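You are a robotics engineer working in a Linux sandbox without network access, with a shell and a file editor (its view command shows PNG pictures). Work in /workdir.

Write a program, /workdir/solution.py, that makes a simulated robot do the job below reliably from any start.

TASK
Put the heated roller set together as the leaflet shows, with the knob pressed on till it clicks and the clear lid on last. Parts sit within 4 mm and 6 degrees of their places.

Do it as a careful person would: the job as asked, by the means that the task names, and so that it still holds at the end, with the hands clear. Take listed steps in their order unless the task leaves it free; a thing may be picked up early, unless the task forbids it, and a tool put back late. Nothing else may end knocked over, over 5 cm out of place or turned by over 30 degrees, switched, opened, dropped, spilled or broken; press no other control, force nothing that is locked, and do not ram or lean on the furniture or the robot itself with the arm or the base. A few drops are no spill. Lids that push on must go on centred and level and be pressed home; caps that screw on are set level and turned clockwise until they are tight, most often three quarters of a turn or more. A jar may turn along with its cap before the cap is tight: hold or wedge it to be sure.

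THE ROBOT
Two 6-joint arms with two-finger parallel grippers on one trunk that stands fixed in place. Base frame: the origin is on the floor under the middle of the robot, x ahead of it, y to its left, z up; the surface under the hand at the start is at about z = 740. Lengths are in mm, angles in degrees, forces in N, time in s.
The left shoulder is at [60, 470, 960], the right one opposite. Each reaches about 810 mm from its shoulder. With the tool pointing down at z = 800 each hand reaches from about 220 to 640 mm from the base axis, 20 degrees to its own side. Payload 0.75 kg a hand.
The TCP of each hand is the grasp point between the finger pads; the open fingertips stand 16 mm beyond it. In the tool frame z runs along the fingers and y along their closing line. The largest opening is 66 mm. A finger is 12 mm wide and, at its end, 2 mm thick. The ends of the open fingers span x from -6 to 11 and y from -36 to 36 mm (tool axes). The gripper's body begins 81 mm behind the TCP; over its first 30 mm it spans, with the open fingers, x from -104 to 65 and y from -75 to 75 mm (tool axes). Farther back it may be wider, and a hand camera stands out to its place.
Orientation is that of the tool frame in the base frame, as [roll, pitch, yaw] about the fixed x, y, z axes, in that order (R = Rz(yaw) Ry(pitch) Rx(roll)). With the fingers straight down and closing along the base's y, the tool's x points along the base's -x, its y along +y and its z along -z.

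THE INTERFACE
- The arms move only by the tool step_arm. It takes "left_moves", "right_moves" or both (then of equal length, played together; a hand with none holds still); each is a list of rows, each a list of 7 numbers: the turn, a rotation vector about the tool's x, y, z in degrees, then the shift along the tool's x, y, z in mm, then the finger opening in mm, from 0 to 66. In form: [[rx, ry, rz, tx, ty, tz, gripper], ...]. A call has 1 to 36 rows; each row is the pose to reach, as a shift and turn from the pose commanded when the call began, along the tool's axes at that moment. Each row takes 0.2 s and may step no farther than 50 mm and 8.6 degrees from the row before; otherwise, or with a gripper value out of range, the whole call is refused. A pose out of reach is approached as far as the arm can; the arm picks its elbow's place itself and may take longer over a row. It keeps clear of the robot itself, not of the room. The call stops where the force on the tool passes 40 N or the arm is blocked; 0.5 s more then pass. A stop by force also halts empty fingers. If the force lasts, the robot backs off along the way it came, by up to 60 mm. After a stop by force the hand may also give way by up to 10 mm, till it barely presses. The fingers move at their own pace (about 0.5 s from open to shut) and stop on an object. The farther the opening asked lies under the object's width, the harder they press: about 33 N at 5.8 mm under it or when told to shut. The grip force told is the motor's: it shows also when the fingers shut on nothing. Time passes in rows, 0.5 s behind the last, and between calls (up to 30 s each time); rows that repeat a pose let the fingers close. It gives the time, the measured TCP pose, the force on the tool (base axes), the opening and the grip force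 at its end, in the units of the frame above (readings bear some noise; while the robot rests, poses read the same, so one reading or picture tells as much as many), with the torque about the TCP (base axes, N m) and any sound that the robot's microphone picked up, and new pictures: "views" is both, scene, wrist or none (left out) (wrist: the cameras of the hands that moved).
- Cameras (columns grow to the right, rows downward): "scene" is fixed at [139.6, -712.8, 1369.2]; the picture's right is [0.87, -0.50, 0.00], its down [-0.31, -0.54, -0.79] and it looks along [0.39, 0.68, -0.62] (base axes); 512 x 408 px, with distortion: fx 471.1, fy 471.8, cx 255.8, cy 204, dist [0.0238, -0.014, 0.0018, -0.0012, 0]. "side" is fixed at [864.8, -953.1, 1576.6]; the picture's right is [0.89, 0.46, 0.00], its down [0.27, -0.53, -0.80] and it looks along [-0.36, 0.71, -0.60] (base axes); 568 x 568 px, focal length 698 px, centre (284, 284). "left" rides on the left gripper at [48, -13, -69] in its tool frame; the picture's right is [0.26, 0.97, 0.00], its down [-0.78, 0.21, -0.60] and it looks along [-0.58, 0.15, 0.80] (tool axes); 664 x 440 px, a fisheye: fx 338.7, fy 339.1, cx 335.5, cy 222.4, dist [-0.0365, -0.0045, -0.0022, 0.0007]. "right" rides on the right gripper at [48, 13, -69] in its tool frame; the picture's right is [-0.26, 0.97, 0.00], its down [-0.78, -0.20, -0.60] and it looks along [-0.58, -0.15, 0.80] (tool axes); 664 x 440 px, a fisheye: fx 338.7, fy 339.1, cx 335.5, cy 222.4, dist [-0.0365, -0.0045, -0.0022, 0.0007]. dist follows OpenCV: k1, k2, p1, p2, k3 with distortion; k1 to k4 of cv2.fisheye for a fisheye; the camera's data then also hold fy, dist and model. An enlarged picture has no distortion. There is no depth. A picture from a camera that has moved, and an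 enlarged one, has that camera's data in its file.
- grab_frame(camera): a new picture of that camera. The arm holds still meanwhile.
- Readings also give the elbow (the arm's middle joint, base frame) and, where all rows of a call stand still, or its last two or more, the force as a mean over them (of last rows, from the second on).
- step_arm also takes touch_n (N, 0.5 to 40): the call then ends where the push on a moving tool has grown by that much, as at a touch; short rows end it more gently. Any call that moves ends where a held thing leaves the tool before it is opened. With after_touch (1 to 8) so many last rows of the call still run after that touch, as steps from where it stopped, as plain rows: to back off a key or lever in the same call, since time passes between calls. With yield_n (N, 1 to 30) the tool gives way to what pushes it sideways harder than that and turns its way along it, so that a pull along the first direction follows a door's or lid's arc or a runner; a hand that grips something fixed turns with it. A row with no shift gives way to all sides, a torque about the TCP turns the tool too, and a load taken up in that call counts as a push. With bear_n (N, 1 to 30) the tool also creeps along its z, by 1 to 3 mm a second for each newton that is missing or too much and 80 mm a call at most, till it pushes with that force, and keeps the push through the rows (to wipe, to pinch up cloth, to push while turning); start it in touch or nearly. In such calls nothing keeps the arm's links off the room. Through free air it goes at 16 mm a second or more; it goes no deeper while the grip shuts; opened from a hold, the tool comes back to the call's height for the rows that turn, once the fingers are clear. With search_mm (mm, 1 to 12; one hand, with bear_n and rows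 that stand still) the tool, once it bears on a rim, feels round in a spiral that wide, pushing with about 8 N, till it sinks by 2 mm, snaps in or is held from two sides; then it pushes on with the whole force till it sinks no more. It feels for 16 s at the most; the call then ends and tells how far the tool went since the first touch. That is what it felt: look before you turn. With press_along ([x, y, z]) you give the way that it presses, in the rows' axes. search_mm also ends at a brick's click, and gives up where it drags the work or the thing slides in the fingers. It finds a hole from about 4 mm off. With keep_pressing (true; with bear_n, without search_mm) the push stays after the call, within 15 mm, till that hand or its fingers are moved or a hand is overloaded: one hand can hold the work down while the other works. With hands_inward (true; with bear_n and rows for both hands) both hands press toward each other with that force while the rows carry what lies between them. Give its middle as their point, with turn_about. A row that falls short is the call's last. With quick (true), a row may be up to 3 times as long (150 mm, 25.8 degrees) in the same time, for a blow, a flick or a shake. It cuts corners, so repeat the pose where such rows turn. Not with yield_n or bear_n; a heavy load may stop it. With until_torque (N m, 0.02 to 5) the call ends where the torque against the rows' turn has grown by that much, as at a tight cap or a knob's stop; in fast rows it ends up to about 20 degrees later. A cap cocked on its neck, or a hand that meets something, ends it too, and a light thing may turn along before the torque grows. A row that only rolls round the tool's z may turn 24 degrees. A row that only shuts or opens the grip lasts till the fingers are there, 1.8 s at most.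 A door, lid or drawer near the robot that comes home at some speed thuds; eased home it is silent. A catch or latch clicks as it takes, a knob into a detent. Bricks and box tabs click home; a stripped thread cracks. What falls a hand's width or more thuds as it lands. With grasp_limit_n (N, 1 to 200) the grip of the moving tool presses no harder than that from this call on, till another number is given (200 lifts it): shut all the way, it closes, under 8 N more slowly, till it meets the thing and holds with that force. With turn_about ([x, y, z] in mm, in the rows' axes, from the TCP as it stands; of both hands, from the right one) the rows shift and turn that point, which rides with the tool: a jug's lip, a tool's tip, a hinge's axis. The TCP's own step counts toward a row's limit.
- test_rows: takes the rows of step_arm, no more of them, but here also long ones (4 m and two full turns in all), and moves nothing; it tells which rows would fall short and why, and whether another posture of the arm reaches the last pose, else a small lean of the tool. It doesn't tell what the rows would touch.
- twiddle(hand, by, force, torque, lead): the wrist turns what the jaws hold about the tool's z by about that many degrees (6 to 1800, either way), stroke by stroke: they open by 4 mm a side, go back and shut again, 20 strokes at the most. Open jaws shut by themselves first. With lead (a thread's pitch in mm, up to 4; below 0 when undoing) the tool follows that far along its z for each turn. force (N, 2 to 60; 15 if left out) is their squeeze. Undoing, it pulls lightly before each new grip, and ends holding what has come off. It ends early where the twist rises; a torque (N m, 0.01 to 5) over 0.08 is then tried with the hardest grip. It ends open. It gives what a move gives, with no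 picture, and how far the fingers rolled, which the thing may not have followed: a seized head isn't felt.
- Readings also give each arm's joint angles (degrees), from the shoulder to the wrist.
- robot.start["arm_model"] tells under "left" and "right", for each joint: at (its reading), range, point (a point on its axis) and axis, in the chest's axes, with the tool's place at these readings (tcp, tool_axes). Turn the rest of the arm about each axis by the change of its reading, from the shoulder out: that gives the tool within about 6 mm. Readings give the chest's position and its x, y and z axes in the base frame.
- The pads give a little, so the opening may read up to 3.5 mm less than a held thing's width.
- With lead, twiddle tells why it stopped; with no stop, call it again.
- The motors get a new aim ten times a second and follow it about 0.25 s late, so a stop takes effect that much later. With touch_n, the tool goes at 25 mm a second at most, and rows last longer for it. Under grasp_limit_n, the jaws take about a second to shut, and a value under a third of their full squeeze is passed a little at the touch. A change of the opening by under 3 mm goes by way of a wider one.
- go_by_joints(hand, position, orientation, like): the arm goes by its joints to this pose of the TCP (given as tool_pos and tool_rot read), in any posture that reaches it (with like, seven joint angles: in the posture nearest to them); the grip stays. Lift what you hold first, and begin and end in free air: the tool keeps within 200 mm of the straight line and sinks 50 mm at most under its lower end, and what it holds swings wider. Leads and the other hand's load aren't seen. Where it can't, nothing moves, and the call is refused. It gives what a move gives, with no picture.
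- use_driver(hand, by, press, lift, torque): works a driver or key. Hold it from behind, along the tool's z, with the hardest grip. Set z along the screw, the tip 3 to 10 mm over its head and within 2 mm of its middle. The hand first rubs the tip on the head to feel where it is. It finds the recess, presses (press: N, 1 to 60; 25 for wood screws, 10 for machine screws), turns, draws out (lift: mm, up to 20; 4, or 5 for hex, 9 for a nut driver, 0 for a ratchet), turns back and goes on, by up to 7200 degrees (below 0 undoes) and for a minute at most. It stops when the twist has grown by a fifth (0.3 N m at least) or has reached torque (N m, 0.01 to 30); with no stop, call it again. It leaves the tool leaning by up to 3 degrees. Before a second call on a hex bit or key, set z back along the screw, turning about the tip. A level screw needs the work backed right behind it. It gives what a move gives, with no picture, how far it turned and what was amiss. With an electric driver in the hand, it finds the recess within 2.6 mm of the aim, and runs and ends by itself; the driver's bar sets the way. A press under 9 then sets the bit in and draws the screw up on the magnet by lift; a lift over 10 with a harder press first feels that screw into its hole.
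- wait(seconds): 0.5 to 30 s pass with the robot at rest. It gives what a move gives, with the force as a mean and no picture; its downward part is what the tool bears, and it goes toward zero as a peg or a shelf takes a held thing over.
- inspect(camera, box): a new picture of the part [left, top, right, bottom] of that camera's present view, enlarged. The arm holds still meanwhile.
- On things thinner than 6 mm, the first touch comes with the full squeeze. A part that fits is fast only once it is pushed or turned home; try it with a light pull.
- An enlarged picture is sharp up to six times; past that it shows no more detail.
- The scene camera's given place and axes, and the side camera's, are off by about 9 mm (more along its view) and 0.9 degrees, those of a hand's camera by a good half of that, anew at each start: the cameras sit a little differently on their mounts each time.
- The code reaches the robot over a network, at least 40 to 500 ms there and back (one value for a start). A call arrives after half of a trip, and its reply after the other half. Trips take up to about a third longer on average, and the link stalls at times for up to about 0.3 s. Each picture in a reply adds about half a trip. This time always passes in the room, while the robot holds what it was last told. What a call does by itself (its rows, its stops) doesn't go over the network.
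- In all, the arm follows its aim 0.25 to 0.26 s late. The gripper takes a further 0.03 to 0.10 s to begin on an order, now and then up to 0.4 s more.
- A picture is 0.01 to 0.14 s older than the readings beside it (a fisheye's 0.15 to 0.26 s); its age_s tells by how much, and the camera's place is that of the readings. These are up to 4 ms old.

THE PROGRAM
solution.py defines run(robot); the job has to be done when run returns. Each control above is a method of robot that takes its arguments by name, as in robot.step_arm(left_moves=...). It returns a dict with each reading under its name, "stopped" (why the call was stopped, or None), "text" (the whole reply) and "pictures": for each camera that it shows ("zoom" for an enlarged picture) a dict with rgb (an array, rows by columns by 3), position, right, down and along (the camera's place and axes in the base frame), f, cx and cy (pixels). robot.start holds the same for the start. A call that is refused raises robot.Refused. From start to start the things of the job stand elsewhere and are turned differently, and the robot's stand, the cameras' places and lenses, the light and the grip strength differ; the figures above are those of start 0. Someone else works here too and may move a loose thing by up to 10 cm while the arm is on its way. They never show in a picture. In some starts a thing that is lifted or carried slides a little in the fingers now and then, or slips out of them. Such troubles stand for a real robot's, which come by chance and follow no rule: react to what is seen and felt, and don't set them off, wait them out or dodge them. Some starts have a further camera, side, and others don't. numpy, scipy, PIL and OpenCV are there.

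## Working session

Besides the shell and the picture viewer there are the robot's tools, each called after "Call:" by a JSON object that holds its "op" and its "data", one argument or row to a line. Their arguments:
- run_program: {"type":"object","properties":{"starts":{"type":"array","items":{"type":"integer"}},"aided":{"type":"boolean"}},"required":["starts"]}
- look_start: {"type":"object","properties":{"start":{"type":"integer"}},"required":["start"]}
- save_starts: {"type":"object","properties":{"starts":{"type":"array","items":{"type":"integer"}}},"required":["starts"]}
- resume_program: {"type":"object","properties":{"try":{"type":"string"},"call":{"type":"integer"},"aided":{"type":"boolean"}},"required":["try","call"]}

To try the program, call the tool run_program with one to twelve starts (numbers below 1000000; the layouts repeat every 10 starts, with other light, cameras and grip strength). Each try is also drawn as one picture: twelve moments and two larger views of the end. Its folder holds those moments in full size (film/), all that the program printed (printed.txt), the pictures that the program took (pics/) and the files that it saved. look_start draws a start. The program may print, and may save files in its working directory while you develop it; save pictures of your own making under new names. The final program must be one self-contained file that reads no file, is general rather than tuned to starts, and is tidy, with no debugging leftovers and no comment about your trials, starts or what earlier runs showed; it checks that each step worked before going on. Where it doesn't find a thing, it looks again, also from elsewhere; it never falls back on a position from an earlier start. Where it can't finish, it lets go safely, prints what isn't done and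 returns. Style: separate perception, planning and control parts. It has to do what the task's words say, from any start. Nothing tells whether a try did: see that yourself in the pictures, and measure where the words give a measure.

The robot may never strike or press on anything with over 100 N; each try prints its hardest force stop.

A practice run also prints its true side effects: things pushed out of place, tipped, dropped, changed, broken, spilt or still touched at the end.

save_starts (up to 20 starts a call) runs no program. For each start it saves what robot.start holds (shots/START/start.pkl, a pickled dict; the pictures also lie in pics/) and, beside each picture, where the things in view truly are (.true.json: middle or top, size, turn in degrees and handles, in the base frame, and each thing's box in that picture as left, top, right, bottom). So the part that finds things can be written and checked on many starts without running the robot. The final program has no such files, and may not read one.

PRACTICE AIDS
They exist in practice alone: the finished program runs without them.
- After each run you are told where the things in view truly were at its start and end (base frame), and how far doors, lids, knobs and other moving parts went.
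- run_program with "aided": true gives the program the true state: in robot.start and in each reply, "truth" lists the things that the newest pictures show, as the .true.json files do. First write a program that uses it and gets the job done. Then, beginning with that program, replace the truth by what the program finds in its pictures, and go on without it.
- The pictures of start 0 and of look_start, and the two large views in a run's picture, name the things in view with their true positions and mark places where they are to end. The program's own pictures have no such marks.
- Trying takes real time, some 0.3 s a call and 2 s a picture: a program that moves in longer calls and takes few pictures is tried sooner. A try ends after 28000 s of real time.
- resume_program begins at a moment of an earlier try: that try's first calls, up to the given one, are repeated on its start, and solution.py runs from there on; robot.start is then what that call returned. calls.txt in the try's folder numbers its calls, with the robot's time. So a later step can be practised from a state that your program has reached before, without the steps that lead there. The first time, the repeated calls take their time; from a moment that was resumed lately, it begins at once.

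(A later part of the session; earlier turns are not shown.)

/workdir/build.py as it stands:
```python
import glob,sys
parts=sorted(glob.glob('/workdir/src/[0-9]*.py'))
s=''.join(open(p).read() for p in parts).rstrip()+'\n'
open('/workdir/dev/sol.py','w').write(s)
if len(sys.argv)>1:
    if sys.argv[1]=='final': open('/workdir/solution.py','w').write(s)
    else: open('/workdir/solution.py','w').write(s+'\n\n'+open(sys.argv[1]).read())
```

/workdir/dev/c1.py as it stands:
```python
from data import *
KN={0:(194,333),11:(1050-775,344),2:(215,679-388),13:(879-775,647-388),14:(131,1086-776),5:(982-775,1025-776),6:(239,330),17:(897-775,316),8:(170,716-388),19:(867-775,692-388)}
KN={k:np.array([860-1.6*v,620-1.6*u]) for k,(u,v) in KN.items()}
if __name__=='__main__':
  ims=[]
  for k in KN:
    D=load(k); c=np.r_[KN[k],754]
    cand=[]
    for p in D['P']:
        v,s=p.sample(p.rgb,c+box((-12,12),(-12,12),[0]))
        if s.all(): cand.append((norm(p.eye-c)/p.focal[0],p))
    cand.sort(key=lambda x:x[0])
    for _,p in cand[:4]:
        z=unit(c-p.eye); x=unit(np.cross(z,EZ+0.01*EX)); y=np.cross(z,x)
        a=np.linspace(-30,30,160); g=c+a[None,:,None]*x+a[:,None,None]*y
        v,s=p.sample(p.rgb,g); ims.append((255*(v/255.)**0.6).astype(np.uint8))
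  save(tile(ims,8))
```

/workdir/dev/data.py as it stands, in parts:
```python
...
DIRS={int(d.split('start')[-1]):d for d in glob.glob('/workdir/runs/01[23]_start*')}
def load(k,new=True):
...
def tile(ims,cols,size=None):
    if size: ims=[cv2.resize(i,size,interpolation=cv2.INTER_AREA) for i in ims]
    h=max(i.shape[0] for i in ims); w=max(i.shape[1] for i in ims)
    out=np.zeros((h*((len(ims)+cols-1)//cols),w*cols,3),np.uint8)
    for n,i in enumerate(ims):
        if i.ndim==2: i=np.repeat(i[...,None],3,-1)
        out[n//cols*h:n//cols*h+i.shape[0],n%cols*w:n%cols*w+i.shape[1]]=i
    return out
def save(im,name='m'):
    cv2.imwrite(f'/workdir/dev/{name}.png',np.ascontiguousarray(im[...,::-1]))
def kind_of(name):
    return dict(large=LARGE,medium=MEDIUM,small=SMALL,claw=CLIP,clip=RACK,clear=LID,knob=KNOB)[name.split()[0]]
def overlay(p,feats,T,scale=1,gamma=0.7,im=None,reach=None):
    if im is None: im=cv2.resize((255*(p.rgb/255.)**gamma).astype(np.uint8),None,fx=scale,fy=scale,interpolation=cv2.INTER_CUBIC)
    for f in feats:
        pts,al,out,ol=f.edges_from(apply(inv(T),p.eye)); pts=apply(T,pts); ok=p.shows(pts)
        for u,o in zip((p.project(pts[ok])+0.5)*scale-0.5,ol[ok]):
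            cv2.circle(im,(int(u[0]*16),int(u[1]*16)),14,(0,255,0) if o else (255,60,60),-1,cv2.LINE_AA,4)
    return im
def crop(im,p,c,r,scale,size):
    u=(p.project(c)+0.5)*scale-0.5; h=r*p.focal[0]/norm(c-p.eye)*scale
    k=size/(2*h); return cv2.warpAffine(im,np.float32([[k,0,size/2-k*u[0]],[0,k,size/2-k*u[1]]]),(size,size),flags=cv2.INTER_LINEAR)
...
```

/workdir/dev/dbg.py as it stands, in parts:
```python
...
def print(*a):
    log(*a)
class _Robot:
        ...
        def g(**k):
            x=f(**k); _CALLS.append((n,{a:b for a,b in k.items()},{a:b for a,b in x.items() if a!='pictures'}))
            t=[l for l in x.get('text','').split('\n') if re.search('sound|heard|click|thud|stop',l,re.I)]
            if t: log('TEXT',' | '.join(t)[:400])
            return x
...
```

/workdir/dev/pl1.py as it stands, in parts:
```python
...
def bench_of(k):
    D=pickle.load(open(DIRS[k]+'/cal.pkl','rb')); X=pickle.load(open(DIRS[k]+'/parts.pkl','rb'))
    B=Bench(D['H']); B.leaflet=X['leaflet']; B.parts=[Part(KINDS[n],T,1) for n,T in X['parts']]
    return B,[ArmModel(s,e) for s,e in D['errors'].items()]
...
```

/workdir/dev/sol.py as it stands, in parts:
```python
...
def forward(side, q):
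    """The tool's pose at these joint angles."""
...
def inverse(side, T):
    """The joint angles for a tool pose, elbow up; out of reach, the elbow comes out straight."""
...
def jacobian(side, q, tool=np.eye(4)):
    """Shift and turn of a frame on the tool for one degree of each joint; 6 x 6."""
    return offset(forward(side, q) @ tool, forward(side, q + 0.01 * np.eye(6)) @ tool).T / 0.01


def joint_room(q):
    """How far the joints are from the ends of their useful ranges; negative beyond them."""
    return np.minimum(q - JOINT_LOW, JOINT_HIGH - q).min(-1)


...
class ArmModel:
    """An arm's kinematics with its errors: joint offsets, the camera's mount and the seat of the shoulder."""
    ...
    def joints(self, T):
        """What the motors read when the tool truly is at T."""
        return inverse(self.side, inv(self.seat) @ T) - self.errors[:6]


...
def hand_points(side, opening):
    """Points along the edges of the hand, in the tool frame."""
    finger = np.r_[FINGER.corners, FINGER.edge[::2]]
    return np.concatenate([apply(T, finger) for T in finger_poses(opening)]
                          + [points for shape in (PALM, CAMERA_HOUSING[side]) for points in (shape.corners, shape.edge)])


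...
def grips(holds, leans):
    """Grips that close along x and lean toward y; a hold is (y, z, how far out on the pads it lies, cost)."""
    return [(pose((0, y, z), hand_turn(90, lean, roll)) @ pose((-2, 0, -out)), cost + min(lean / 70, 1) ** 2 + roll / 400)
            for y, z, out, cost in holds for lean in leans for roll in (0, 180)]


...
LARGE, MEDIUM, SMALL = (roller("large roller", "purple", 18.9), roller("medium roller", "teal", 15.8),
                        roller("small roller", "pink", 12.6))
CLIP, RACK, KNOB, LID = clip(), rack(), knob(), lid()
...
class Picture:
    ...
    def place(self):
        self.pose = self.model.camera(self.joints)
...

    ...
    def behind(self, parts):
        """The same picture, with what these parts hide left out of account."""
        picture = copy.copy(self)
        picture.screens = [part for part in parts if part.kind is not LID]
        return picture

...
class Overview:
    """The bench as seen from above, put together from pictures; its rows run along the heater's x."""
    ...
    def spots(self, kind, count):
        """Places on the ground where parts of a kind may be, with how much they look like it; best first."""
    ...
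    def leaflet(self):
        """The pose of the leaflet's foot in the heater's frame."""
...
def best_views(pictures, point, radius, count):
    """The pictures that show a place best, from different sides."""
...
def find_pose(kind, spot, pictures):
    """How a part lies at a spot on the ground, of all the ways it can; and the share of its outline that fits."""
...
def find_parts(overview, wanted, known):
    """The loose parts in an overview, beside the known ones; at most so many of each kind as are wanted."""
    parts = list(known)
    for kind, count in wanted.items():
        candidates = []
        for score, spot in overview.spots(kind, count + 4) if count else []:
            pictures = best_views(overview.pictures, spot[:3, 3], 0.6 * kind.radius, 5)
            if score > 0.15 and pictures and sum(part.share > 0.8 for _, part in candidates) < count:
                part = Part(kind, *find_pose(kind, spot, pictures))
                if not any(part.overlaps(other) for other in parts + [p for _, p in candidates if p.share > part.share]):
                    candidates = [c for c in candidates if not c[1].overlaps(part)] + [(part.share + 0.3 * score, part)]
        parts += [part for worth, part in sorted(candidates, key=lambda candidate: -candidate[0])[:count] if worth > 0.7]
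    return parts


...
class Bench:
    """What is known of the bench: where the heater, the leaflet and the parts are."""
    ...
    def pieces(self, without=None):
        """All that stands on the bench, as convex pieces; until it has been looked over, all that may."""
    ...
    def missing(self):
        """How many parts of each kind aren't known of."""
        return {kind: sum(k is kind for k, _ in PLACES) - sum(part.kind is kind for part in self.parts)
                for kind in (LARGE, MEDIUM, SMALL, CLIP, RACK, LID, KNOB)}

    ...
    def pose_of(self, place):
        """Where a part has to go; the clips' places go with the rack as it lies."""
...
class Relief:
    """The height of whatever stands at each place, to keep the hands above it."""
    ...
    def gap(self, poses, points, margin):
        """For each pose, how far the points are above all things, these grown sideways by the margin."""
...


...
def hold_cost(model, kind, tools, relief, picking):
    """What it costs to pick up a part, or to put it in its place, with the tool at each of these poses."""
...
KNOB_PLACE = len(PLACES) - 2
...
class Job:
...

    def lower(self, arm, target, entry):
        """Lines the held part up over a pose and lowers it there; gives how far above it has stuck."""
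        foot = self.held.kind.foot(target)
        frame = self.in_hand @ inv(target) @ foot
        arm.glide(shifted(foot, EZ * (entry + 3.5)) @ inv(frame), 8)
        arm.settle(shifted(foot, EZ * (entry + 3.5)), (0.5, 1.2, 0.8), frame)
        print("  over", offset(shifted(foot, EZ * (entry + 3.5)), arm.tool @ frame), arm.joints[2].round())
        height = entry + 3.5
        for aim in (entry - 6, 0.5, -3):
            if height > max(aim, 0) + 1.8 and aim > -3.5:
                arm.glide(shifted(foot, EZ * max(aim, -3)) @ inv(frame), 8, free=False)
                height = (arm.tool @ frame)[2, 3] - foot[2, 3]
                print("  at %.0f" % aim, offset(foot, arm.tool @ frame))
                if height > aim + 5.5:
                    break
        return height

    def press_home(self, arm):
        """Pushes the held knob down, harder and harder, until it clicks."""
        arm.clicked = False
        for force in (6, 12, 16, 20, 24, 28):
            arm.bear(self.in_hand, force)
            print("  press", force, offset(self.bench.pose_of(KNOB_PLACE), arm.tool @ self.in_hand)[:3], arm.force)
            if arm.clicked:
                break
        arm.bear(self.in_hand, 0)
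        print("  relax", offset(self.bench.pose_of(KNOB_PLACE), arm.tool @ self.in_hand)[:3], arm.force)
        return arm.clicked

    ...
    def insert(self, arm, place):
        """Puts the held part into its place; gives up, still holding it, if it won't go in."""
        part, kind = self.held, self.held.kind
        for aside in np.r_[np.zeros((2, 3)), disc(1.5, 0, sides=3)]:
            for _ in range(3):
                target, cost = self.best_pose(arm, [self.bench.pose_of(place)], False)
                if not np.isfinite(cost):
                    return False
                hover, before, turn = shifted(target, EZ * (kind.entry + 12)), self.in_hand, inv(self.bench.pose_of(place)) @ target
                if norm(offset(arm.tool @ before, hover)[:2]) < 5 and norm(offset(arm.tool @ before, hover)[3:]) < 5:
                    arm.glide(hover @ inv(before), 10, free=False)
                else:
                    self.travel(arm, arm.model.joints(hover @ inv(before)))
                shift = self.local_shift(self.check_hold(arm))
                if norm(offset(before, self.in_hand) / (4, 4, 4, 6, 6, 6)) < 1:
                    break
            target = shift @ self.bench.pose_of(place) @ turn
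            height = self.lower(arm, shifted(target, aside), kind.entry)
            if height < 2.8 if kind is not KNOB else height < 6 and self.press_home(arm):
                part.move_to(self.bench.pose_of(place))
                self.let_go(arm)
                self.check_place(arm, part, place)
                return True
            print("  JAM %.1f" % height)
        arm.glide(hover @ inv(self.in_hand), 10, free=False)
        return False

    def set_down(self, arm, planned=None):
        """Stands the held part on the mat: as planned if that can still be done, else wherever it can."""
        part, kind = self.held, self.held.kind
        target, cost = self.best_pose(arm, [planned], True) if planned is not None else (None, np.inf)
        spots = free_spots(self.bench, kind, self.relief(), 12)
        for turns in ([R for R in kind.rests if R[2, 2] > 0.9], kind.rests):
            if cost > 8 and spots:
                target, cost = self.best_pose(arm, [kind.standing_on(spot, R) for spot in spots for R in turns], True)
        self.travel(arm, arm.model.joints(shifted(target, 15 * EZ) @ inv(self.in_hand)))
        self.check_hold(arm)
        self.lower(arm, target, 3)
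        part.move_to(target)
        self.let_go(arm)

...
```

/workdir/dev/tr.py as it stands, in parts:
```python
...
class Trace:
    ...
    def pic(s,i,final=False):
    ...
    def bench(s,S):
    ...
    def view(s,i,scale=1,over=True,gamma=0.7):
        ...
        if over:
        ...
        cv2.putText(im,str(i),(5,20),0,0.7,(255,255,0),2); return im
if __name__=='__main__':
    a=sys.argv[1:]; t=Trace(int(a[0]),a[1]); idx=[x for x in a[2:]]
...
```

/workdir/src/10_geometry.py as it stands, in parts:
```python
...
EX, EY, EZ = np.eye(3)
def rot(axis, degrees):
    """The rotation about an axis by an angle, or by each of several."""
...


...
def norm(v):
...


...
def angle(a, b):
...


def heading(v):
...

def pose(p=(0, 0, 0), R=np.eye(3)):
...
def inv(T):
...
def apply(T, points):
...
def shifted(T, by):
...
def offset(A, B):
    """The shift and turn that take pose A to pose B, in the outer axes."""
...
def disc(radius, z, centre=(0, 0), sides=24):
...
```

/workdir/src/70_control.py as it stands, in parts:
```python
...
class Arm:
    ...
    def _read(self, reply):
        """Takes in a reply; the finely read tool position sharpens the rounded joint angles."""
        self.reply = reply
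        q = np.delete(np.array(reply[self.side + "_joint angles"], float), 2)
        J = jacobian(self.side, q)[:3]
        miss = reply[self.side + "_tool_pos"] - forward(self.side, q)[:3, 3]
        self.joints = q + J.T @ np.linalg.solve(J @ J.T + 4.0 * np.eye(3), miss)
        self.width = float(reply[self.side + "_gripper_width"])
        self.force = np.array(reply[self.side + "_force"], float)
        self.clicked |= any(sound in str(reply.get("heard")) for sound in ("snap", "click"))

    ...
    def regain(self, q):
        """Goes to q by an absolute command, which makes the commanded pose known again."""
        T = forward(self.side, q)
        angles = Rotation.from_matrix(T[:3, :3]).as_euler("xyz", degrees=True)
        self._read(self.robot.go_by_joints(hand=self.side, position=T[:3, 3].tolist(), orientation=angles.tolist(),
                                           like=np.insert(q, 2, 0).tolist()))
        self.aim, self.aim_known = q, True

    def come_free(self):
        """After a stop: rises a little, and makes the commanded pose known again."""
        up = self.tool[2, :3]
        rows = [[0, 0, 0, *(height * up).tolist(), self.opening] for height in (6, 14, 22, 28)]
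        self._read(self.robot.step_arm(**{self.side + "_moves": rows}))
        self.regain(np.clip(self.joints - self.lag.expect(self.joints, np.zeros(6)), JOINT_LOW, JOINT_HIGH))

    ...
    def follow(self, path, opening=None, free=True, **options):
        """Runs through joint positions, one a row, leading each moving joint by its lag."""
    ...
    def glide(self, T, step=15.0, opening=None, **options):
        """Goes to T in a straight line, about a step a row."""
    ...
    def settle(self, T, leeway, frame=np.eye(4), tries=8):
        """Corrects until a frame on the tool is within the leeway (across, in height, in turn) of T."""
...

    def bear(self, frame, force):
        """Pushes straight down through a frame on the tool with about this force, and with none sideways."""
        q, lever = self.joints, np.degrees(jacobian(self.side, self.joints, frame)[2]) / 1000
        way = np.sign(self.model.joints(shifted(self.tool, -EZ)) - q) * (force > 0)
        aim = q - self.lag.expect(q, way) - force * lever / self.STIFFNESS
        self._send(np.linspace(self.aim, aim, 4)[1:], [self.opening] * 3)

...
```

```bash
cd /workdir && grep -h "  heater" runs/018_start3/log.txt | awk '{$1="";$3="";print}' | tr '\n' ';' | cut -c1-2600; echo; grep -h "left \[\|left again" runs/018_start3/log.txt | awk '{$1="";$2="";$3="";print}' | tr '\n' ';'
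```

```text
 p36]  [-0.9 0.9 0. -0. 0. 0.1]; p37]  [-0.5 0.9 0.5 0.1 0.1 -0.1]; p46]  not seen; p47]  not seen; p53]  [ 0.6 -0.2 0.1 0. -0. -0.1]; p54]  [ 0.2 -0.6 0.6 0.1 -0.1 0. ]; p66]  [ 0.8 -0. -0.1 0.1 0. -0.1]; p67]  [ 0.6 -0.4 0. 0.1 -0. 0. ]; p70]  [ 0.3 -0.2 -0.3 0.1 -0. -0. ]; p71]  [ 0.4 -0.3 -0.3 0.1 -0. 0. ]; p77]  [ 0.4 -0.2 -0.1 0.1 0. 0.1]; p78]  [ 0.5 -0.5 -0. 0.1 0.1 0.1]; p84]  [ 0.4 -0.2 -0. 0.1 0. 0.1]; p85]  [ 0.5 -0.1 -0.1 0.1 0. 0. ]; p88]  [-0.4 0.7 -0. -0. 0. 0.1]; p89]  [-0.1 -0.1 0. 0. 0.1 0. ]; p92]  [ 0.5 -0.2 -0.2 0.1 0. 0. ]; p93]  [ 0.6 -0.5 0. 0.1 0. -0. ]; p99]  [-0. -0.3 -0.2 0. 0. 0. ]; p100]  [ 0.1 -0.5 -0. -0. -0. 0.1]; p103]  [ 0.6 0.2 0.2 -0. 0.1 -0. ]; p104]  [ 0.3 0.3 0.1 -0. 0.1 -0.1]; p105]  [ 0.4 0.2 0.2 -0. 0.1 -0.1]; p106]  [ 0.3 0.2 0.3 -0.1 0. -0.1]; p107]  [ 0.4 0.2 0.5 -0. 0.1 -0.1]; p108]  [0.7 0.3 0.1 0. 0. 0.1]; p111]  [ 1. 0.4 0.1 0. -0. -0. ]; p112]  [ 0.7 0.3 0.1 0. -0. 0.1]; p118]  [ 0.5 0.2 -0.2 0. 0. 0.1]; p119]  [ 0.7 0.1 -0. 0. -0. 0. ]; p122]  [-0.5 -0.2 -0.3 -0.1 0.1 0.1]; p123]  [-0.3 -0.3 -0.1 -0. 0. -0.1]; p126]  [-0.5 -0.3 -0.3 -0. 0.1 -0. ]; p127]  [-0.4 -0.4 -0.1 -0.1 0.1 0. ]; p148]  [-0.5 -0.5 -0. 0. 0. -0.3]; p149]  [-0.4 -0.5 0. 0. 0. -0.2]; p152]  not seen; p153]  not seen;

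   [1. 0.3 0.4] 0.89;   [1.1 0. 0.1] 0.95;   [1.2 0.8 0.3] 0.97;   [0.1 0.1 0.6] 0.78;   [0.4 1. 0.5] 0.84;   [1.4 0.9 0.4] 0.77;   [2. 1.5 2.1] 0.71;   [0.8 0.7 0.6] 0.89;   [0.9 0.5 1.3] 1.00;   [1.4 0.9 3.1] 0.78;   [2. 1.3 1.1] 0.91;   [0.4 1.2 0.5] 0.92;   [0. 1.2 1. ] 0.76;   [0.4 1.3 0.5] 0.79;   [1.6 0.9 0.7] 0.84;   [0.6 0.6 1. ] 0.94;   [0.9 0.5 0.3] 0.91;
```

```bash
cd /workdir/dev && cat plot.py && cat > st2.py <<'E'
from tr import *
def replay(t,side):
    aim=None; out=[]
    for n,(name,k,r) in enumerate(t.calls):
        if name=='go_by_joints' and k['hand']==side: aim=pose(k['position'],Rotation.from_euler('xyz',k['orientation'],degrees=True).as_matrix())
        elif name=='step_arm' and side+'_moves' in k and aim is not None:
            m=np.array(k[side+'_moves'][-1]); aim=aim@pose(m[3:6],rot(m[:3],1.0))
            if 'bear_n' in k or r['stopped']: aim=None
        else: continue
        if aim is None: continue
        q=np.delete(np.array(r[side+'_joint angles']),2); J=jacobian(side,q)[:3]; q=q+J.T@np.linalg.solve(J@J.T+4*np.eye(3),r[side+'_tool_pos']-forward(side,q)[:3,3])
        out.append((n,inverse(side,aim),q,len(k.get(side+'_moves',[]))))
    return out
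if __name__=='__main__':
    t=Trace(18,3); o=replay(t,'right')
    for a,b in zip(o,o[1:]):
        if 441<=b[0]<=462: print(b[0]+1,b[3],'daim',b[1]-a[1],'dq',b[2]-a[2],'lag',b[2]-b[1])
    t=Trace(18,2); o=replay(t,'left')
    for a,b in zip(o,o[1:]):
        if 381<=b[0]<=392: print(b[0]+1,b[3],'daim',b[1]-a[1],'dq',b[2]-a[2],'lag',b[2]-b[1])
    print(t.end['lag'][0][0])
E
python3 st2.py
```

```text
import cv2,numpy as np
COL=[(255,0,0),(0,0,255),(0,160,0),(200,0,200),(0,160,255),(160,160,0),(0,0,0)]
def plot(series,w=900,h=330,title='',grid=.5,x=None,ylim=None):
    im=np.full((h,w,3),255,np.uint8); A=np.concatenate([np.ravel(s) for s in series]); lo,hi=ylim or (np.nanmin(A)-.1,np.nanmax(A)+.1)
    Y=lambda v:int(h-5-(v-lo)/(hi-lo)*(h-10))
    for v in np.arange(np.ceil(lo/grid)*grid,hi,grid): cv2.line(im,(0,Y(v)),(w,Y(v)),(215,215,215)); cv2.putText(im,'%g'%round(v,3),(0,Y(v)),0,.4,(0,0,0))
    for s,c in zip(series,COL):
        xs=np.arange(len(s)) if x is None else np.asarray(x); P=[(int(30+(w-40)*(k-xs.min())/(np.ptp(xs) or 1)),Y(v)) for k,v in zip(xs,s)]
        cv2.polylines(im,[np.array(P)],False,c,1,cv2.LINE_AA)
        for p in P: cv2.circle(im,p,2,c,-1)
    cv2.putText(im,title,(40,14),0,.5,(0,0,0)); return im
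442 1 daim [0. 0. 0. 0. 0. 0.] dq [ 0.01  0.37 -0.07  0.09  0.45  0.  ] lag [-0.27  0.49  1.32  0.43 -0.12  0.03]
443 2 daim [-0.45  1.74 -2.93  0.82  1.29 -1.4 ] dq [-0.02  1.67 -2.55  0.51  1.11 -1.4 ] lag [ 0.16  0.41  1.7   0.11 -0.3   0.03]
444 2 daim [ 0.22 -1.86  0.19 -0.22 -0.28  0.18] dq [-0.02 -0.01 -0.91  0.11  0.38  0.  ] lag [-0.08  2.27  0.59  0.45  0.36 -0.14]
445 2 daim [0.01 1.94 0.56 0.11 0.38 0.  ] dq [ 0.    0.47  0.    0.3   0.12 -0.2 ] lag [-0.09  0.79  0.03  0.64  0.09 -0.34]
446 2 daim [ 0.   -1.8  -0.6   0.04  0.12 -0.2 ] dq [-0.02 -0.17  0.02 -0.1   0.01  0.1 ] lag [-0.11  2.42  0.66  0.5  -0.02 -0.04]
447 2 daim [-0.02 -0.05 -0.01  0.16  0.01  0.1 ] dq [-0.   -0.05  0.05 -0.01 -0.02  0.  ] lag [-0.09  2.42  0.72  0.33 -0.05 -0.14]
448 2 daim [ 0.02  2.53  0.94 -0.95 -1.08  1.42] dq [-0.    0.15  0.81 -1.1  -1.11  1.6 ] lag [-0.11  0.03  0.59  0.18 -0.08  0.04]
449 2 daim [ 0.    0.1  -0.94  0.25  0.   -0.47] dq [-0.    0.26 -0.64  0.39  0.48 -0.6 ] lag [-0.11  0.2   0.89  0.32  0.4  -0.09]
450 2 daim [ 0.    0.35  0.97 -0.52 -0.33  0.9 ] dq [ 0.11  0.03  0.26 -0.88 -0.16  0.7 ] lag [-0.   -0.11  0.19 -0.04  0.56 -0.29]
451 2 daim [-0.2  -4.09  0.14  1.37  1.6  -2.41] dq [-0.06 -1.91  0.96  1.48  0.28 -1.8 ] lag [ 0.14  2.07  1.01  0.06 -0.76  0.32]
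452 1 daim [0. 0. 0. 0. 0. 0.] dq [-0.03 -0.02  0.01  0.11  0.11 -0.1 ] lag [ 0.11  2.05  1.02  0.18 -0.66  0.22]
453 2 daim [ 0.69  2.94 -1.31 -1.51 -0.03  1.82] dq [ 0.21  1.19 -0.5  -1.42  0.11  1.9 ] lag [-0.37  0.3   1.83  0.27 -0.51  0.3 ]
454 2 daim [-0.25 -1.05  0.41 -0.06 -0.46 -0.25] dq [ 0.03  0.04 -0.33 -0.2   0.15 -0.5 ] lag [-0.09  1.38  1.09  0.13  0.11  0.06]
455 2 daim [0.   0.99 0.34 0.24 0.15 0.19] dq [ 0.    0.18 -0.    0.4  -0.09  0.2 ] lag [-0.09  0.58  0.75  0.29 -0.14  0.07]
456 2 daim [ 0.   -1.85 -0.   -0.33 -0.01  0.2 ] dq [-0.02 -0.01 -0.1  -0.1   0.31 -0.3 ] lag [-0.11  2.42  0.65  0.51  0.18 -0.43]
457 2 daim [ 0.28  0.98 -0.68  0.17  0.22 -0.3 ] dq [ 0.01 -0.03 -0.12 -0.   -0.11  0.1 ] lag [-0.38  1.41  1.21  0.34 -0.15 -0.03]
458 2 daim [-0.26 -0.03  0.46 -0.   -0.11  0.1 ] dq [ 0.   -0.02 -0.04  0.02  0.21  0.  ] lag [-0.11  1.42  0.71  0.36  0.17 -0.13]
459 2 daim [ 0.28  0.98 -0.04  0.02  0.21  0.  ] dq [-0.01  0.03  0.01  0.1  -0.36 -0.1 ] lag [-0.4   0.47  0.76  0.44 -0.4  -0.23]
460 2 daim [-0.3  -0.96  0.01  0.1  -0.03 -0.1 ] dq [ 0.03 -0.03  0.08 -0.    0.19  0.  ] lag [-0.08  1.4   0.82  0.34 -0.19 -0.13]
461 2 daim [ 0.03  1.9   0.05 -0.69 -0.82  1.06] dq [-0.14  0.59 -0.06 -0.68 -0.81  0.9 ] lag [-0.25  0.09  0.71  0.35 -0.19 -0.29]
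462 2 daim [ 0.24  0.1   0.01  0.09  0.1  -0.18] dq [ 0.    0.04 -0.01 -0.1   0.02  0.1 ] lag [-0.49  0.03  0.7   0.15 -0.26 -0.02]
463 2 daim [-0.02 -3.81  0.63  1.09  1.14 -1.95] dq [ 0.15 -1.55  0.15  1.38  1.44 -1.8 ] lag [-0.32  2.29  0.21  0.44  0.04  0.13]
382 1 daim [0. 0. 0. 0. 0. 0.] dq [-0.01  0.    0.07 -0.   -0.04  0.  ] lag [ 0.23  1.22 -0.86  0.51  0.89 -0.49]
383 2 daim [-0.17 -1.82  1.94 -0.15 -1.95  0.99] dq [-0.13  0.    1.63  0.02 -1.67  0.7 ] lag [ 0.27  3.04 -1.17  0.68  1.17 -0.78]
384 2 daim [-0.03  1.97 -0.86  0.39  0.6  -0.77] dq [-0.1  -0.01  1.05 -0.11 -0.56  0.2 ] lag [0.2  1.06 0.73 0.18 0.01 0.19]
385 2 daim [ 0.51 -1.86 -0.1  -0.18 -0.22  0.2 ] dq [-0.01 -0.33 -0.22 -0.11 -0.11  0.  ] lag [-0.31  2.6   0.61  0.26  0.12 -0.01]
386 2 daim [ 0.02  1.64  0.65 -0.03 -0.02  0.  ] dq [ 0.01  0.31 -0.07  0.21  0.23 -0.3 ] lag [-0.33  1.26 -0.12  0.49  0.37 -0.31]
387 2 daim [ 0.1  -0.68 -0.5  -0.4   0.23 -0.3 ] dq [ 0.12  0.02 -0.93 -0.32  0.55  0.  ] lag [-0.3   1.96 -0.55  0.57  0.69 -0.01]
388 2 daim [-0.6   0.98 -0.23  0.68  0.14 -0.  ] dq [-0.13  0.62 -0.39  0.72  0.1  -0.4 ] lag [ 0.16  1.6  -0.71  0.61  0.64 -0.41]
389 2 daim [ 0.53 -1.41 -0.48 -0.22  0.5   0.32] dq [ 0.01 -0.04 -0.06  0.    0.48  0.  ] lag [-0.36  2.97 -0.29  0.84  0.62 -0.73]
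390 2 daim [-0.3   0.01 -0.14  0.19 -0.08 -0.71] dq [-0.   -0.13 -0.04 -0.1  -0.5   0.  ] lag [-0.06  2.84 -0.2   0.54  0.2  -0.02]
391 2 daim [ 0.32 -0.06  0.2  -0.24  0.06  0.74] dq [ 0.02 -0.02  0.01 -0.1   0.03  0.  ] lag [-0.35  2.88 -0.38  0.69  0.17 -0.76]
392 2 daim [-0.28  0.81  1.94 -0.67 -2.16  1.28] dq [-0.02 -0.02  1.01 -0.61 -1.27  1.1 ] lag [-0.1   2.05 -1.31  0.75  1.06 -0.94]
393 2 daim [ 0.3  -2.18 -0.63  0.73  1.82 -2.01] dq [ 0.11 -1.44  0.72  0.2   0.96 -0.6 ] lag [-0.28  2.79  0.04  0.23  0.19  0.47]
[[ 0.03 -0.26  0.   -0.  ]
 [-0.13 -0.15 -1.97 -0.67]
 [ 0.05 -0.38 -0.26  0.08]
 [-0.14 -0.1  -0.81 -0.03]
 [ 0.03 -0.18 -0.32  0.02]
 [-0.02 -0.39  0.    0.  ]]
```

```bash
cd /workdir/dev && cat > s3.py <<'E'
from tr import *
t=Trace(18,3); S=t.pics[34]['state']; P=[]
for i in range(33):
    p=t.pic(i); p.model=ArmModel(p.model.side,S['errors'][p.model.side=='right']); p.place(); P.append(p)
O=Overview(P,S['heater']); ims=[]
for sc,spot in O.spots(KNOB,5):
    V=best_views(P,spot[:3,3],0.6*KNOB.radius,5); T,s=find_pose(KNOB,spot,V) if V else (spot,0); print(round(sc,2),spot[:3,3],T[:3,3],angle(T[:3,2],EZ).round(),round(s,2),len(V))
    if norm(spot[:2,3]-(441,452))<25:
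        for p in V: ims.append(crop(overlay(p,KNOB.features,T,4,0.6),p,T[:3,3],35,4,260))
for i in range(140,146):
    if t.pics[i]['data'].get('model')!='fisheye': ims.append(cv2.resize(t.view(i,2),(260,260)))
save(tile(ims,5))
E
OMP_NUM_THREADS=1 python3 s3.py; grep -A12 "examined knob" ../runs/018_start3/log.txt | cut -c1-150
```

```text
0.41 [441.83 457.52 738.87] [441.25 451.81 756.16] 2.0 0.54 5
0.17 [671.74 272.41 738.87] [670.96 269.2  757.24] 88.0 0.27 5
0.17 [431.73 267.53 746.87] [431.85 267.54 754.7 ] 91.0 0.41 5
0.14 [ 511.38 -415.01  738.87] [ 512.57 -400.43  744.48] 90.0 0.34 5
0.14 [ 511.4  -372.51  738.87] [ 525.62 -367.78  753.13] 107.0 0.31 5
[635 p145] examined knob at [441 452 756] [0.4 0.1 1.1 1.1 0.5 8.6] t1 0.80
[635 p145] plan 15 0.1 direct
[637 p146] pick knob at [442 452 757] left lean 21 [ 0.1  1.2  0.6 -1.5 -0.7 -0. ] 0.72
[640 p146]   width 26.2 [-1.7 -0.7 -0.7 -0.   0.1 -0.3]
[642 p147]   hold [-2.  -1.1  1.9 -0.1 -0.4  0. ] 1.00 w 26.2
[644 p148]   hold [-0.1 -0.2  0.4 -0.1 -0.7  0. ] 0.93 w 26.2
[644 p148]   heater [-0.5 -0.5 -0.   0.   0.  -0.3]
[651 p148]   over [-0.   0.1 -0.1  0.1  0.2  0.1] 58.0
[652 p148]   at 5 [ 0.9 -0.9  5.6 -0.3 -0.3 -0.3]
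[653 p148]   at 0 [ 1.2 -0.7  0.7 -0.2  0.1  0.3]
[654 p148] TEXT heard: snap
[654 p148]   press 6 [ 0.8 -0.7 -1. ] [ 0.5 -2.2  6.2]
[655 p148]   relax [ 0.7 -0.6 -1. ] [ 1.  -0.5 -3.9]
```

View /workdir/dev/m.png

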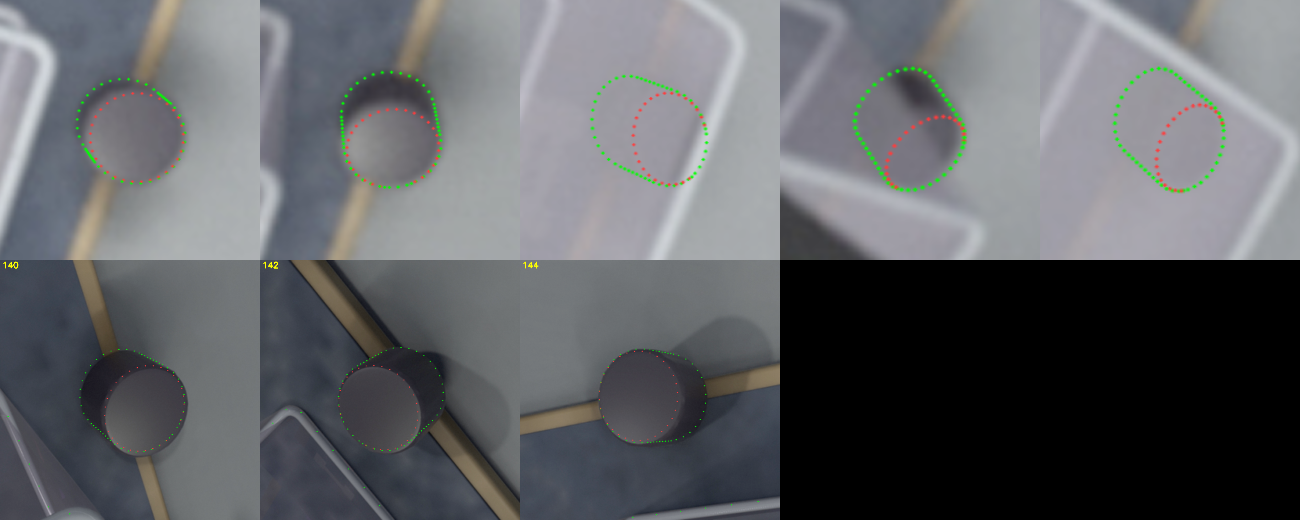

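```bash
cd /workdir && cat > dev/ed.py <<'E'
import os; os.chdir('/workdir')
def sub(f,a,b):
    f=[x for x in __import__('glob').glob('src/%s*'%f)][0] if f.isdigit() else f
    s=open(f).read(); assert s.count(a)>=1,(f,a); open(f,'w').write(s.replace(a,b,1))
def cut(f,a,b,new):
    f=[x for x in __import__('glob').glob('src/%s*'%f)][0] if f.isdigit() else f
    s=open(f).read(); i=s.index(a); j=s.index(b,i) if b else len(s); open(f,'w').write(s[:i]+new+s[j:])
E
python3 - <<'E'
import sys; sys.path.insert(0,'/workdir/dev')
from ed import *
sub('40','[part for part in parts if part.kind is not LID]','list(parts)')
sub('50','(LARGE, MEDIUM, SMALL, CLIP, RACK, LID, KNOB)','(LID, LARGE, MEDIUM, SMALL, CLIP, RACK, KNOB)')
sub('50','''        candidates = []
''','''        candidates, views = [], [picture.behind(parts) for picture in overview.pictures]
''')
sub('50','best_views(overview.pictures, spot','best_views(views, spot')
sub('70','''    def bear(self''','''    def wiggle(self, T, radius):
        """Circles round a pose, so that a part that bears on a rim finds its way in."""
        self.follow(self.model.joints(shifted(T, np.r_[disc(radius, 0, sides=8), [(radius, 0, 0), (0, 0, 0)]])), free=False)

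    def bear(self''')
cut('80','    def lower(','    def press_home','''    def lower(self, arm, target, entry):
        """Lines the held part up over a pose and lowers it there; gives how far above it has stuck."""
        foot = self.held.kind.foot(target)
        frame, radii = self.in_hand @ inv(target) @ foot, [1.2, 2.2, 3.2] if entry else []

        def tool_at(height):
            return shifted(foot, EZ * height) @ inv(frame)

        def height():
            return (arm.tool @ frame)[2, 3] - foot[2, 3]

        arm.glide(tool_at(entry + 4), 8)
        arm.settle(shifted(foot, EZ * (entry + 4)), (0.7, 1.5, 0.8) if entry else (1.5, 2, 1.5), frame, tries=5)
        print("  over", offset(shifted(foot, EZ * (entry + 4)), arm.tool @ frame), arm.joints[2].round())
        for aim, enough in ((entry - 7, entry - 3.5), (0, 2.0), (-3, 2.0)):
            if height() > enough > 0:
                arm.glide(tool_at(aim), 8, free=False)
                print("  at %.0f" % aim, offset(foot, arm.tool @ frame))
                while aim and radii and height() > enough:
                    arm.wiggle(tool_at(height() - 7), radii.pop(0))
                    print("  WIGGLE", offset(foot, arm.tool @ frame))
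                if height() > max(aim, 0) + 6:
                    break
        return height()

''')
sub('80','''        arm.clicked = False
        for force in (6, 12, 16, 20, 24, 28):
            arm.bear(self.in_hand, force)
            print("  press", force, offset(self.bench.pose_of(KNOB_PLACE), arm.tool @ self.in_hand)[:3], arm.force)
            if arm.clicked:
                break
''','''        for force in (6, 12, 16, 20, 24, 28):
            arm.bear(self.in_hand, force)
            print("  press", force, offset(self.bench.pose_of(KNOB_PLACE), arm.tool @ self.in_hand)[:3], arm.force)
            if arm.clicked:
                break
''')
sub('80','''            target = shift @ self.bench.pose_of(place) @ turn
''','''            target, arm.clicked = shift @ self.bench.pose_of(place) @ turn, False
''')
sub('80','self.lower(arm, target, 3)','self.lower(arm, target, 0)')
sub('80','np.r_[np.zeros((2, 3)), disc(1.5, 0, sides=3)]','np.r_[np.zeros((2, 3)), disc(2, 0, sides=2)]')
E
python3 build.py && cd dev && cat > s2.py <<'E'
from data import *
from c1 import KN
ks=sorted(DIRS,key=lambda k:k%10)[int(sys.argv[1])::2]; R={}
for k in ks:
    D=load(k); H=D['H']; t0=time.time(); O=Overview([p for p in D['P'] if p.tag!='close' and (len(sys.argv)<3 or p.tag=='survey')],H); t1=time.time()
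    th=[(kind_of(t['name']),np.array(t['centre']),t['tilt']) for t in D['things']]+[(KNOB,np.r_[KN[k],755],-1)]
    parts=find_parts(O,Bench(H).missing(),[])
    near=lambda p:min([t for t in th if t[0] is p.kind],key=lambda t:norm(t[1]-p.pose[:3,3]))
    off=np.median([p.pose[:3,3]-near(p)[1] for p in parts],0); line=[]
    for p in parts:
        t=near(p); e=norm(p.pose[:3,3]-off-t[1]); tl=angle(p.pose[:3,2],EZ); tl=min(tl,180-tl)
        if e>4.5 or abs(tl-t[2])>5 or p.share<0.8 or p.kind is KNOB: line.append('%s %.2f'%(p.kind.name[:2],p.share)+(' !e%.0f'%e if e>4.5 else '')+(' !t%.0f(%d)'%(tl,t[2]) if abs(tl-t[2])>5 else ''))
    L=O.leaflet(); print(k,len(parts),H[:2,3].round(),heading(H[:3,0]).round(),', '.join(line),'%.1f %.1f'%(t1-t0,time.time()-t1),flush=True)
    if len(sys.argv)<3: pickle.dump(dict(parts=[(p.kind.name,p.pose) for p in parts],leaflet=L),open(DIRS[k]+'/parts.pkl','wb'))
E
export OMP_NUM_THREADS=1; (python3 s2.py 0 > sa.txt & python3 s2.py 1 > sb.txt; wait); cat sa.txt sb.txt;  (python3 s2.py 0 s > sa.txt & python3 s2.py 1 s > sb.txt; wait); echo survey only; cat sa.txt sb.txt
```

```text
0 17 [562.  68.] -0.0 li 0.76, la 0.79, kn 0.95 !e5 !t31(-1) 2.3 17.8
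2 17 [565.  69.] 0.0 kn 0.97 2.1 12.4
14 17 [566.  70.] -0.0 li 0.73, la 0.72, kn 0.86 !e10 !t5(-1) 2.1 15.4
6 17 [572.  71.] 0.0 la 0.79, la 0.72, me 0.80, me 0.77, kn 0.90 !e9 !t86(-1) 2.1 16.5
8 17 [571.  60.] -1.0 li 0.83 !e5, la 0.74, la 0.72, cl 0.83 !e5, kn 0.88 !t18(-1) 2.1 13.2
11 17 [565.  67.] -0.0 kn 0.94 !e7 2.2 13.2
13 17 [565.  65.] 0.0 kn 0.88 !t9(-1) 2.1 11.7
5 17 [617.  26.] 1.0 li 0.69 !e5, la 0.83 !e6, me 0.83 !e5, cl 0.96 !e6, cl 0.93 !e7, cl 0.88 !e6, kn 0.95 !e6 2.1 14.6
17 17 [563.  69.] 0.0 la 0.79, la 0.76, kn 0.95 !e11 2.0 15.5
19 17 [578.  71.] 0.0 la 0.80, la 0.78, la 0.72, la 0.72, me 0.78, sm 0.78, cl 0.79, kn 0.91 !e16 !t38(-1) 2.1 18.9
survey only
0 17 [562.  68.] -0.0 la 0.78, me 0.80, cl 0.74, kn 0.92 !e5 !t26(-1) 1.0 11.5
2 17 [565.  69.] 0.0 me 0.77, ra 0.82 !t5(0), kn 0.98 0.9 9.6
14 17 [566.  70.] -0.0 li 0.78, la 0.69, kn 0.82 !e7 !t8(-1) 0.9 11.7
6 17 [572.  71.] 0.0 la 0.79, me 0.78, cl 0.69, kn 0.97 !e9 !t84(-1) 0.9 14.1
8 17 [571.  60.] -1.0 li 0.86 !e5, la 0.78, cl 0.89 !e5, kn 0.88 !t17(-1) 0.9 10.2
11 17 [565.  67.] -0.0 kn 0.92 !e7 1.0 9.7
13 17 [565.  65.] 0.0 la 0.77, me 0.79, ra 0.89 !t8(0), kn 0.88 !t9(-1) 1.0 10.4
5 17 [617.  26.] 1.0 li 0.77 !e5, la 0.93 !e6, me 0.80, cl 0.94 !e6, cl 0.93 !e7, cl 0.85 !e6, kn 0.94 !e6 0.9 11.1
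17 17 [563.  69.] 0.0 la 0.75, ra 0.88 !t7(0), kn 0.95 !e12 0.9 10.9
19 17 [578.  71.] 0.0 la 0.78, la 0.72, cl 0.88 !e5, kn 0.93 !e16 !t23(-1) 1.0 10.8
```

```bash
cd /workdir/dev && export OMP_NUM_THREADS=1; (python3 pl1.py 0 11 2 13 14 > sa.txt & python3 pl1.py 5 6 17 8 19 > sb.txt; wait); cat sa.txt sb.txt | python3 -c "
import sys,re
for l in sys.stdin:
    w=l.split()
    if len(w)<3: continue
    items=' '.join(w[2:]).split(' | ')
    bad=[i for i in items if not i[0].isdigit() or float(i.split('(')[0])>5.5 or float(re.search(r'\((.*?)\)',i).group(1))>1.5]
    if bad or w[1] in ('rack',): print(w[0],w[1],' | '.join(bad or items))
"
```

```text
0 large inf(0.1)
0 rack 0.4(0.2) r38/101>38/49
11 rack 1.4(0.2) r51/95>51/59
2 rack 2.9(0.2) l38/127>38/35
13 rack 0.4(0.2) r46/100>45/56
14 rack 0.5(0.2) r45/86>45/54
5 large 4.6(3.9) r63/126>63/39
5 rack 5.1(0.2) l55/127>45/43 r45/79>45/56
5 clip 5.6(0.4) l1/136>0/60 r52/81>38/49 | 5.6(0.3) l2/126>0/60 r52/81>38/57
5 lid inf(inf)
6 rack 0.5(0.3) r37/59>45/50
17 large 7.6(0.1) r45/46>45/67^ l30/64>30/64
17 rack 0.4(0.2) r45/99>45/54
8 rack 0.4(0.2) r45/81>45/55
19 rack 1.1(0.3) l57/113>57/50
```

```bash
cd /workdir/dev && OMP_NUM_THREADS=1 python3 - <<'E'
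from pl1 import *
B,M=bench_of(0); p=[p for p in B.parts if p.kind is LARGE and p.middle[0]>700][0]; print(p,p.pose[:3,2],B.leaflet[:3,3],heading(B.leaflet[:3,0]))
for name,parts in (('all',B.parts),('none',[p])):
    B.parts=parts; rel=Relief(B.pieces(p)); tools=(p.pose@LARGE.twins)@LARGE.grips[:,None]
    c=hold_cost(M[1],LARGE,tools,rel,True); q=M[1].joints(tools); ok=joint_room(q)>0
    print(name,np.sort(c.ravel())[:8],ok.sum(),q[...,2][ok].max())
    pts=hand_points('right',47); g=rel.gap(tools[ok],pts,1); i=np.argsort(-g)[:6]
    for k in i: T=tools[ok][k]; P=apply(T,pts); w=(P[:,2]-rel.height(P,1)).argmin(); print('  ',g[k].round(1),q[ok][k].round(),angle(T[:3,2],-EZ).round(),heading(T[:3,2]).round(),pts[w],P[w].round())
B,M=bench_of(5); p=[p for p in B.parts if p.kind is LID][0]; print(p,heading(p.pose[:3,0]))
E
```

```text
large roller at [ 726 -191  755] [ 0.98 -0.18 -0.  ] [152.5  57.5 -53. ] 0.0
all [inf inf inf inf inf inf inf inf] 53 66.04031302745948
   -34.8 [ 26.  67.  41. -14.  36.  53.] 36.0 11.0 [ 20.  -50.5 -40. ] [ 652. -236.  774.]
   -39.6 [  26.   67.   42.  -15.   35. -126.] 36.0 11.0 [-23.47  49.88 -38.75] [ 647. -233.  769.]
   -41.2 [ 27.  65.  48. -27.  29.  66.] 41.0 7.0 [ 19.05 -48.5  -36.  ] [ 652. -232.  768.]
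   -43.1 [ 27.  66.  46. -26.  29.  65.] 41.0 7.0 [ 20.  -50.5 -40. ] [ 652. -234.  766.]
   -46.0 [21. 65. 48. 17. 28. 30.] 39.0 34.0 [ 21.   -50.5  -41.25] [ 653. -242.  763.]
   -46.4 [ 29.  64.  54. -45.  24.  84.] 47.0 4.0 [ 67.   0. -66.] [ 605. -171.  763.]
none [0.35 0.65 2.47 2.58 2.59 2.9   inf  inf] 53 66.04031302745948
   2.7 [  26.   67.   42.  -15.   35. -126.] 36.0 11.0 [-2.5 25.5 16.5] [ 699. -210.  742.]
   2.6 [  28.   65.   49.  -28.   28. -113.] 41.0 7.0 [-2.5 25.5 16.5] [ 700. -210.  742.]
   1.6 [ 26.  67.  41. -14.  36.  53.] 36.0 11.0 [  8.5 -25.5  16.5] [ 698. -209.  741.]
   1.4 [ 27.  65.  48. -27.  29.  66.] 41.0 7.0 [  8.5 -25.5  16.5] [ 699. -209.  741.]
   1.3 [ 29.  64.  54. -45.  24.  84.] 47.0 4.0 [  8.5 -25.5  16.5] [ 700. -209.  740.]
   1.3 [ 30.  64.  57. -70.  24. 108.] 53.0 1.0 [  8.5 -25.5  16.5] [ 701. -210.  740.]
lid at [624 318 799] 10.941772901822269
```

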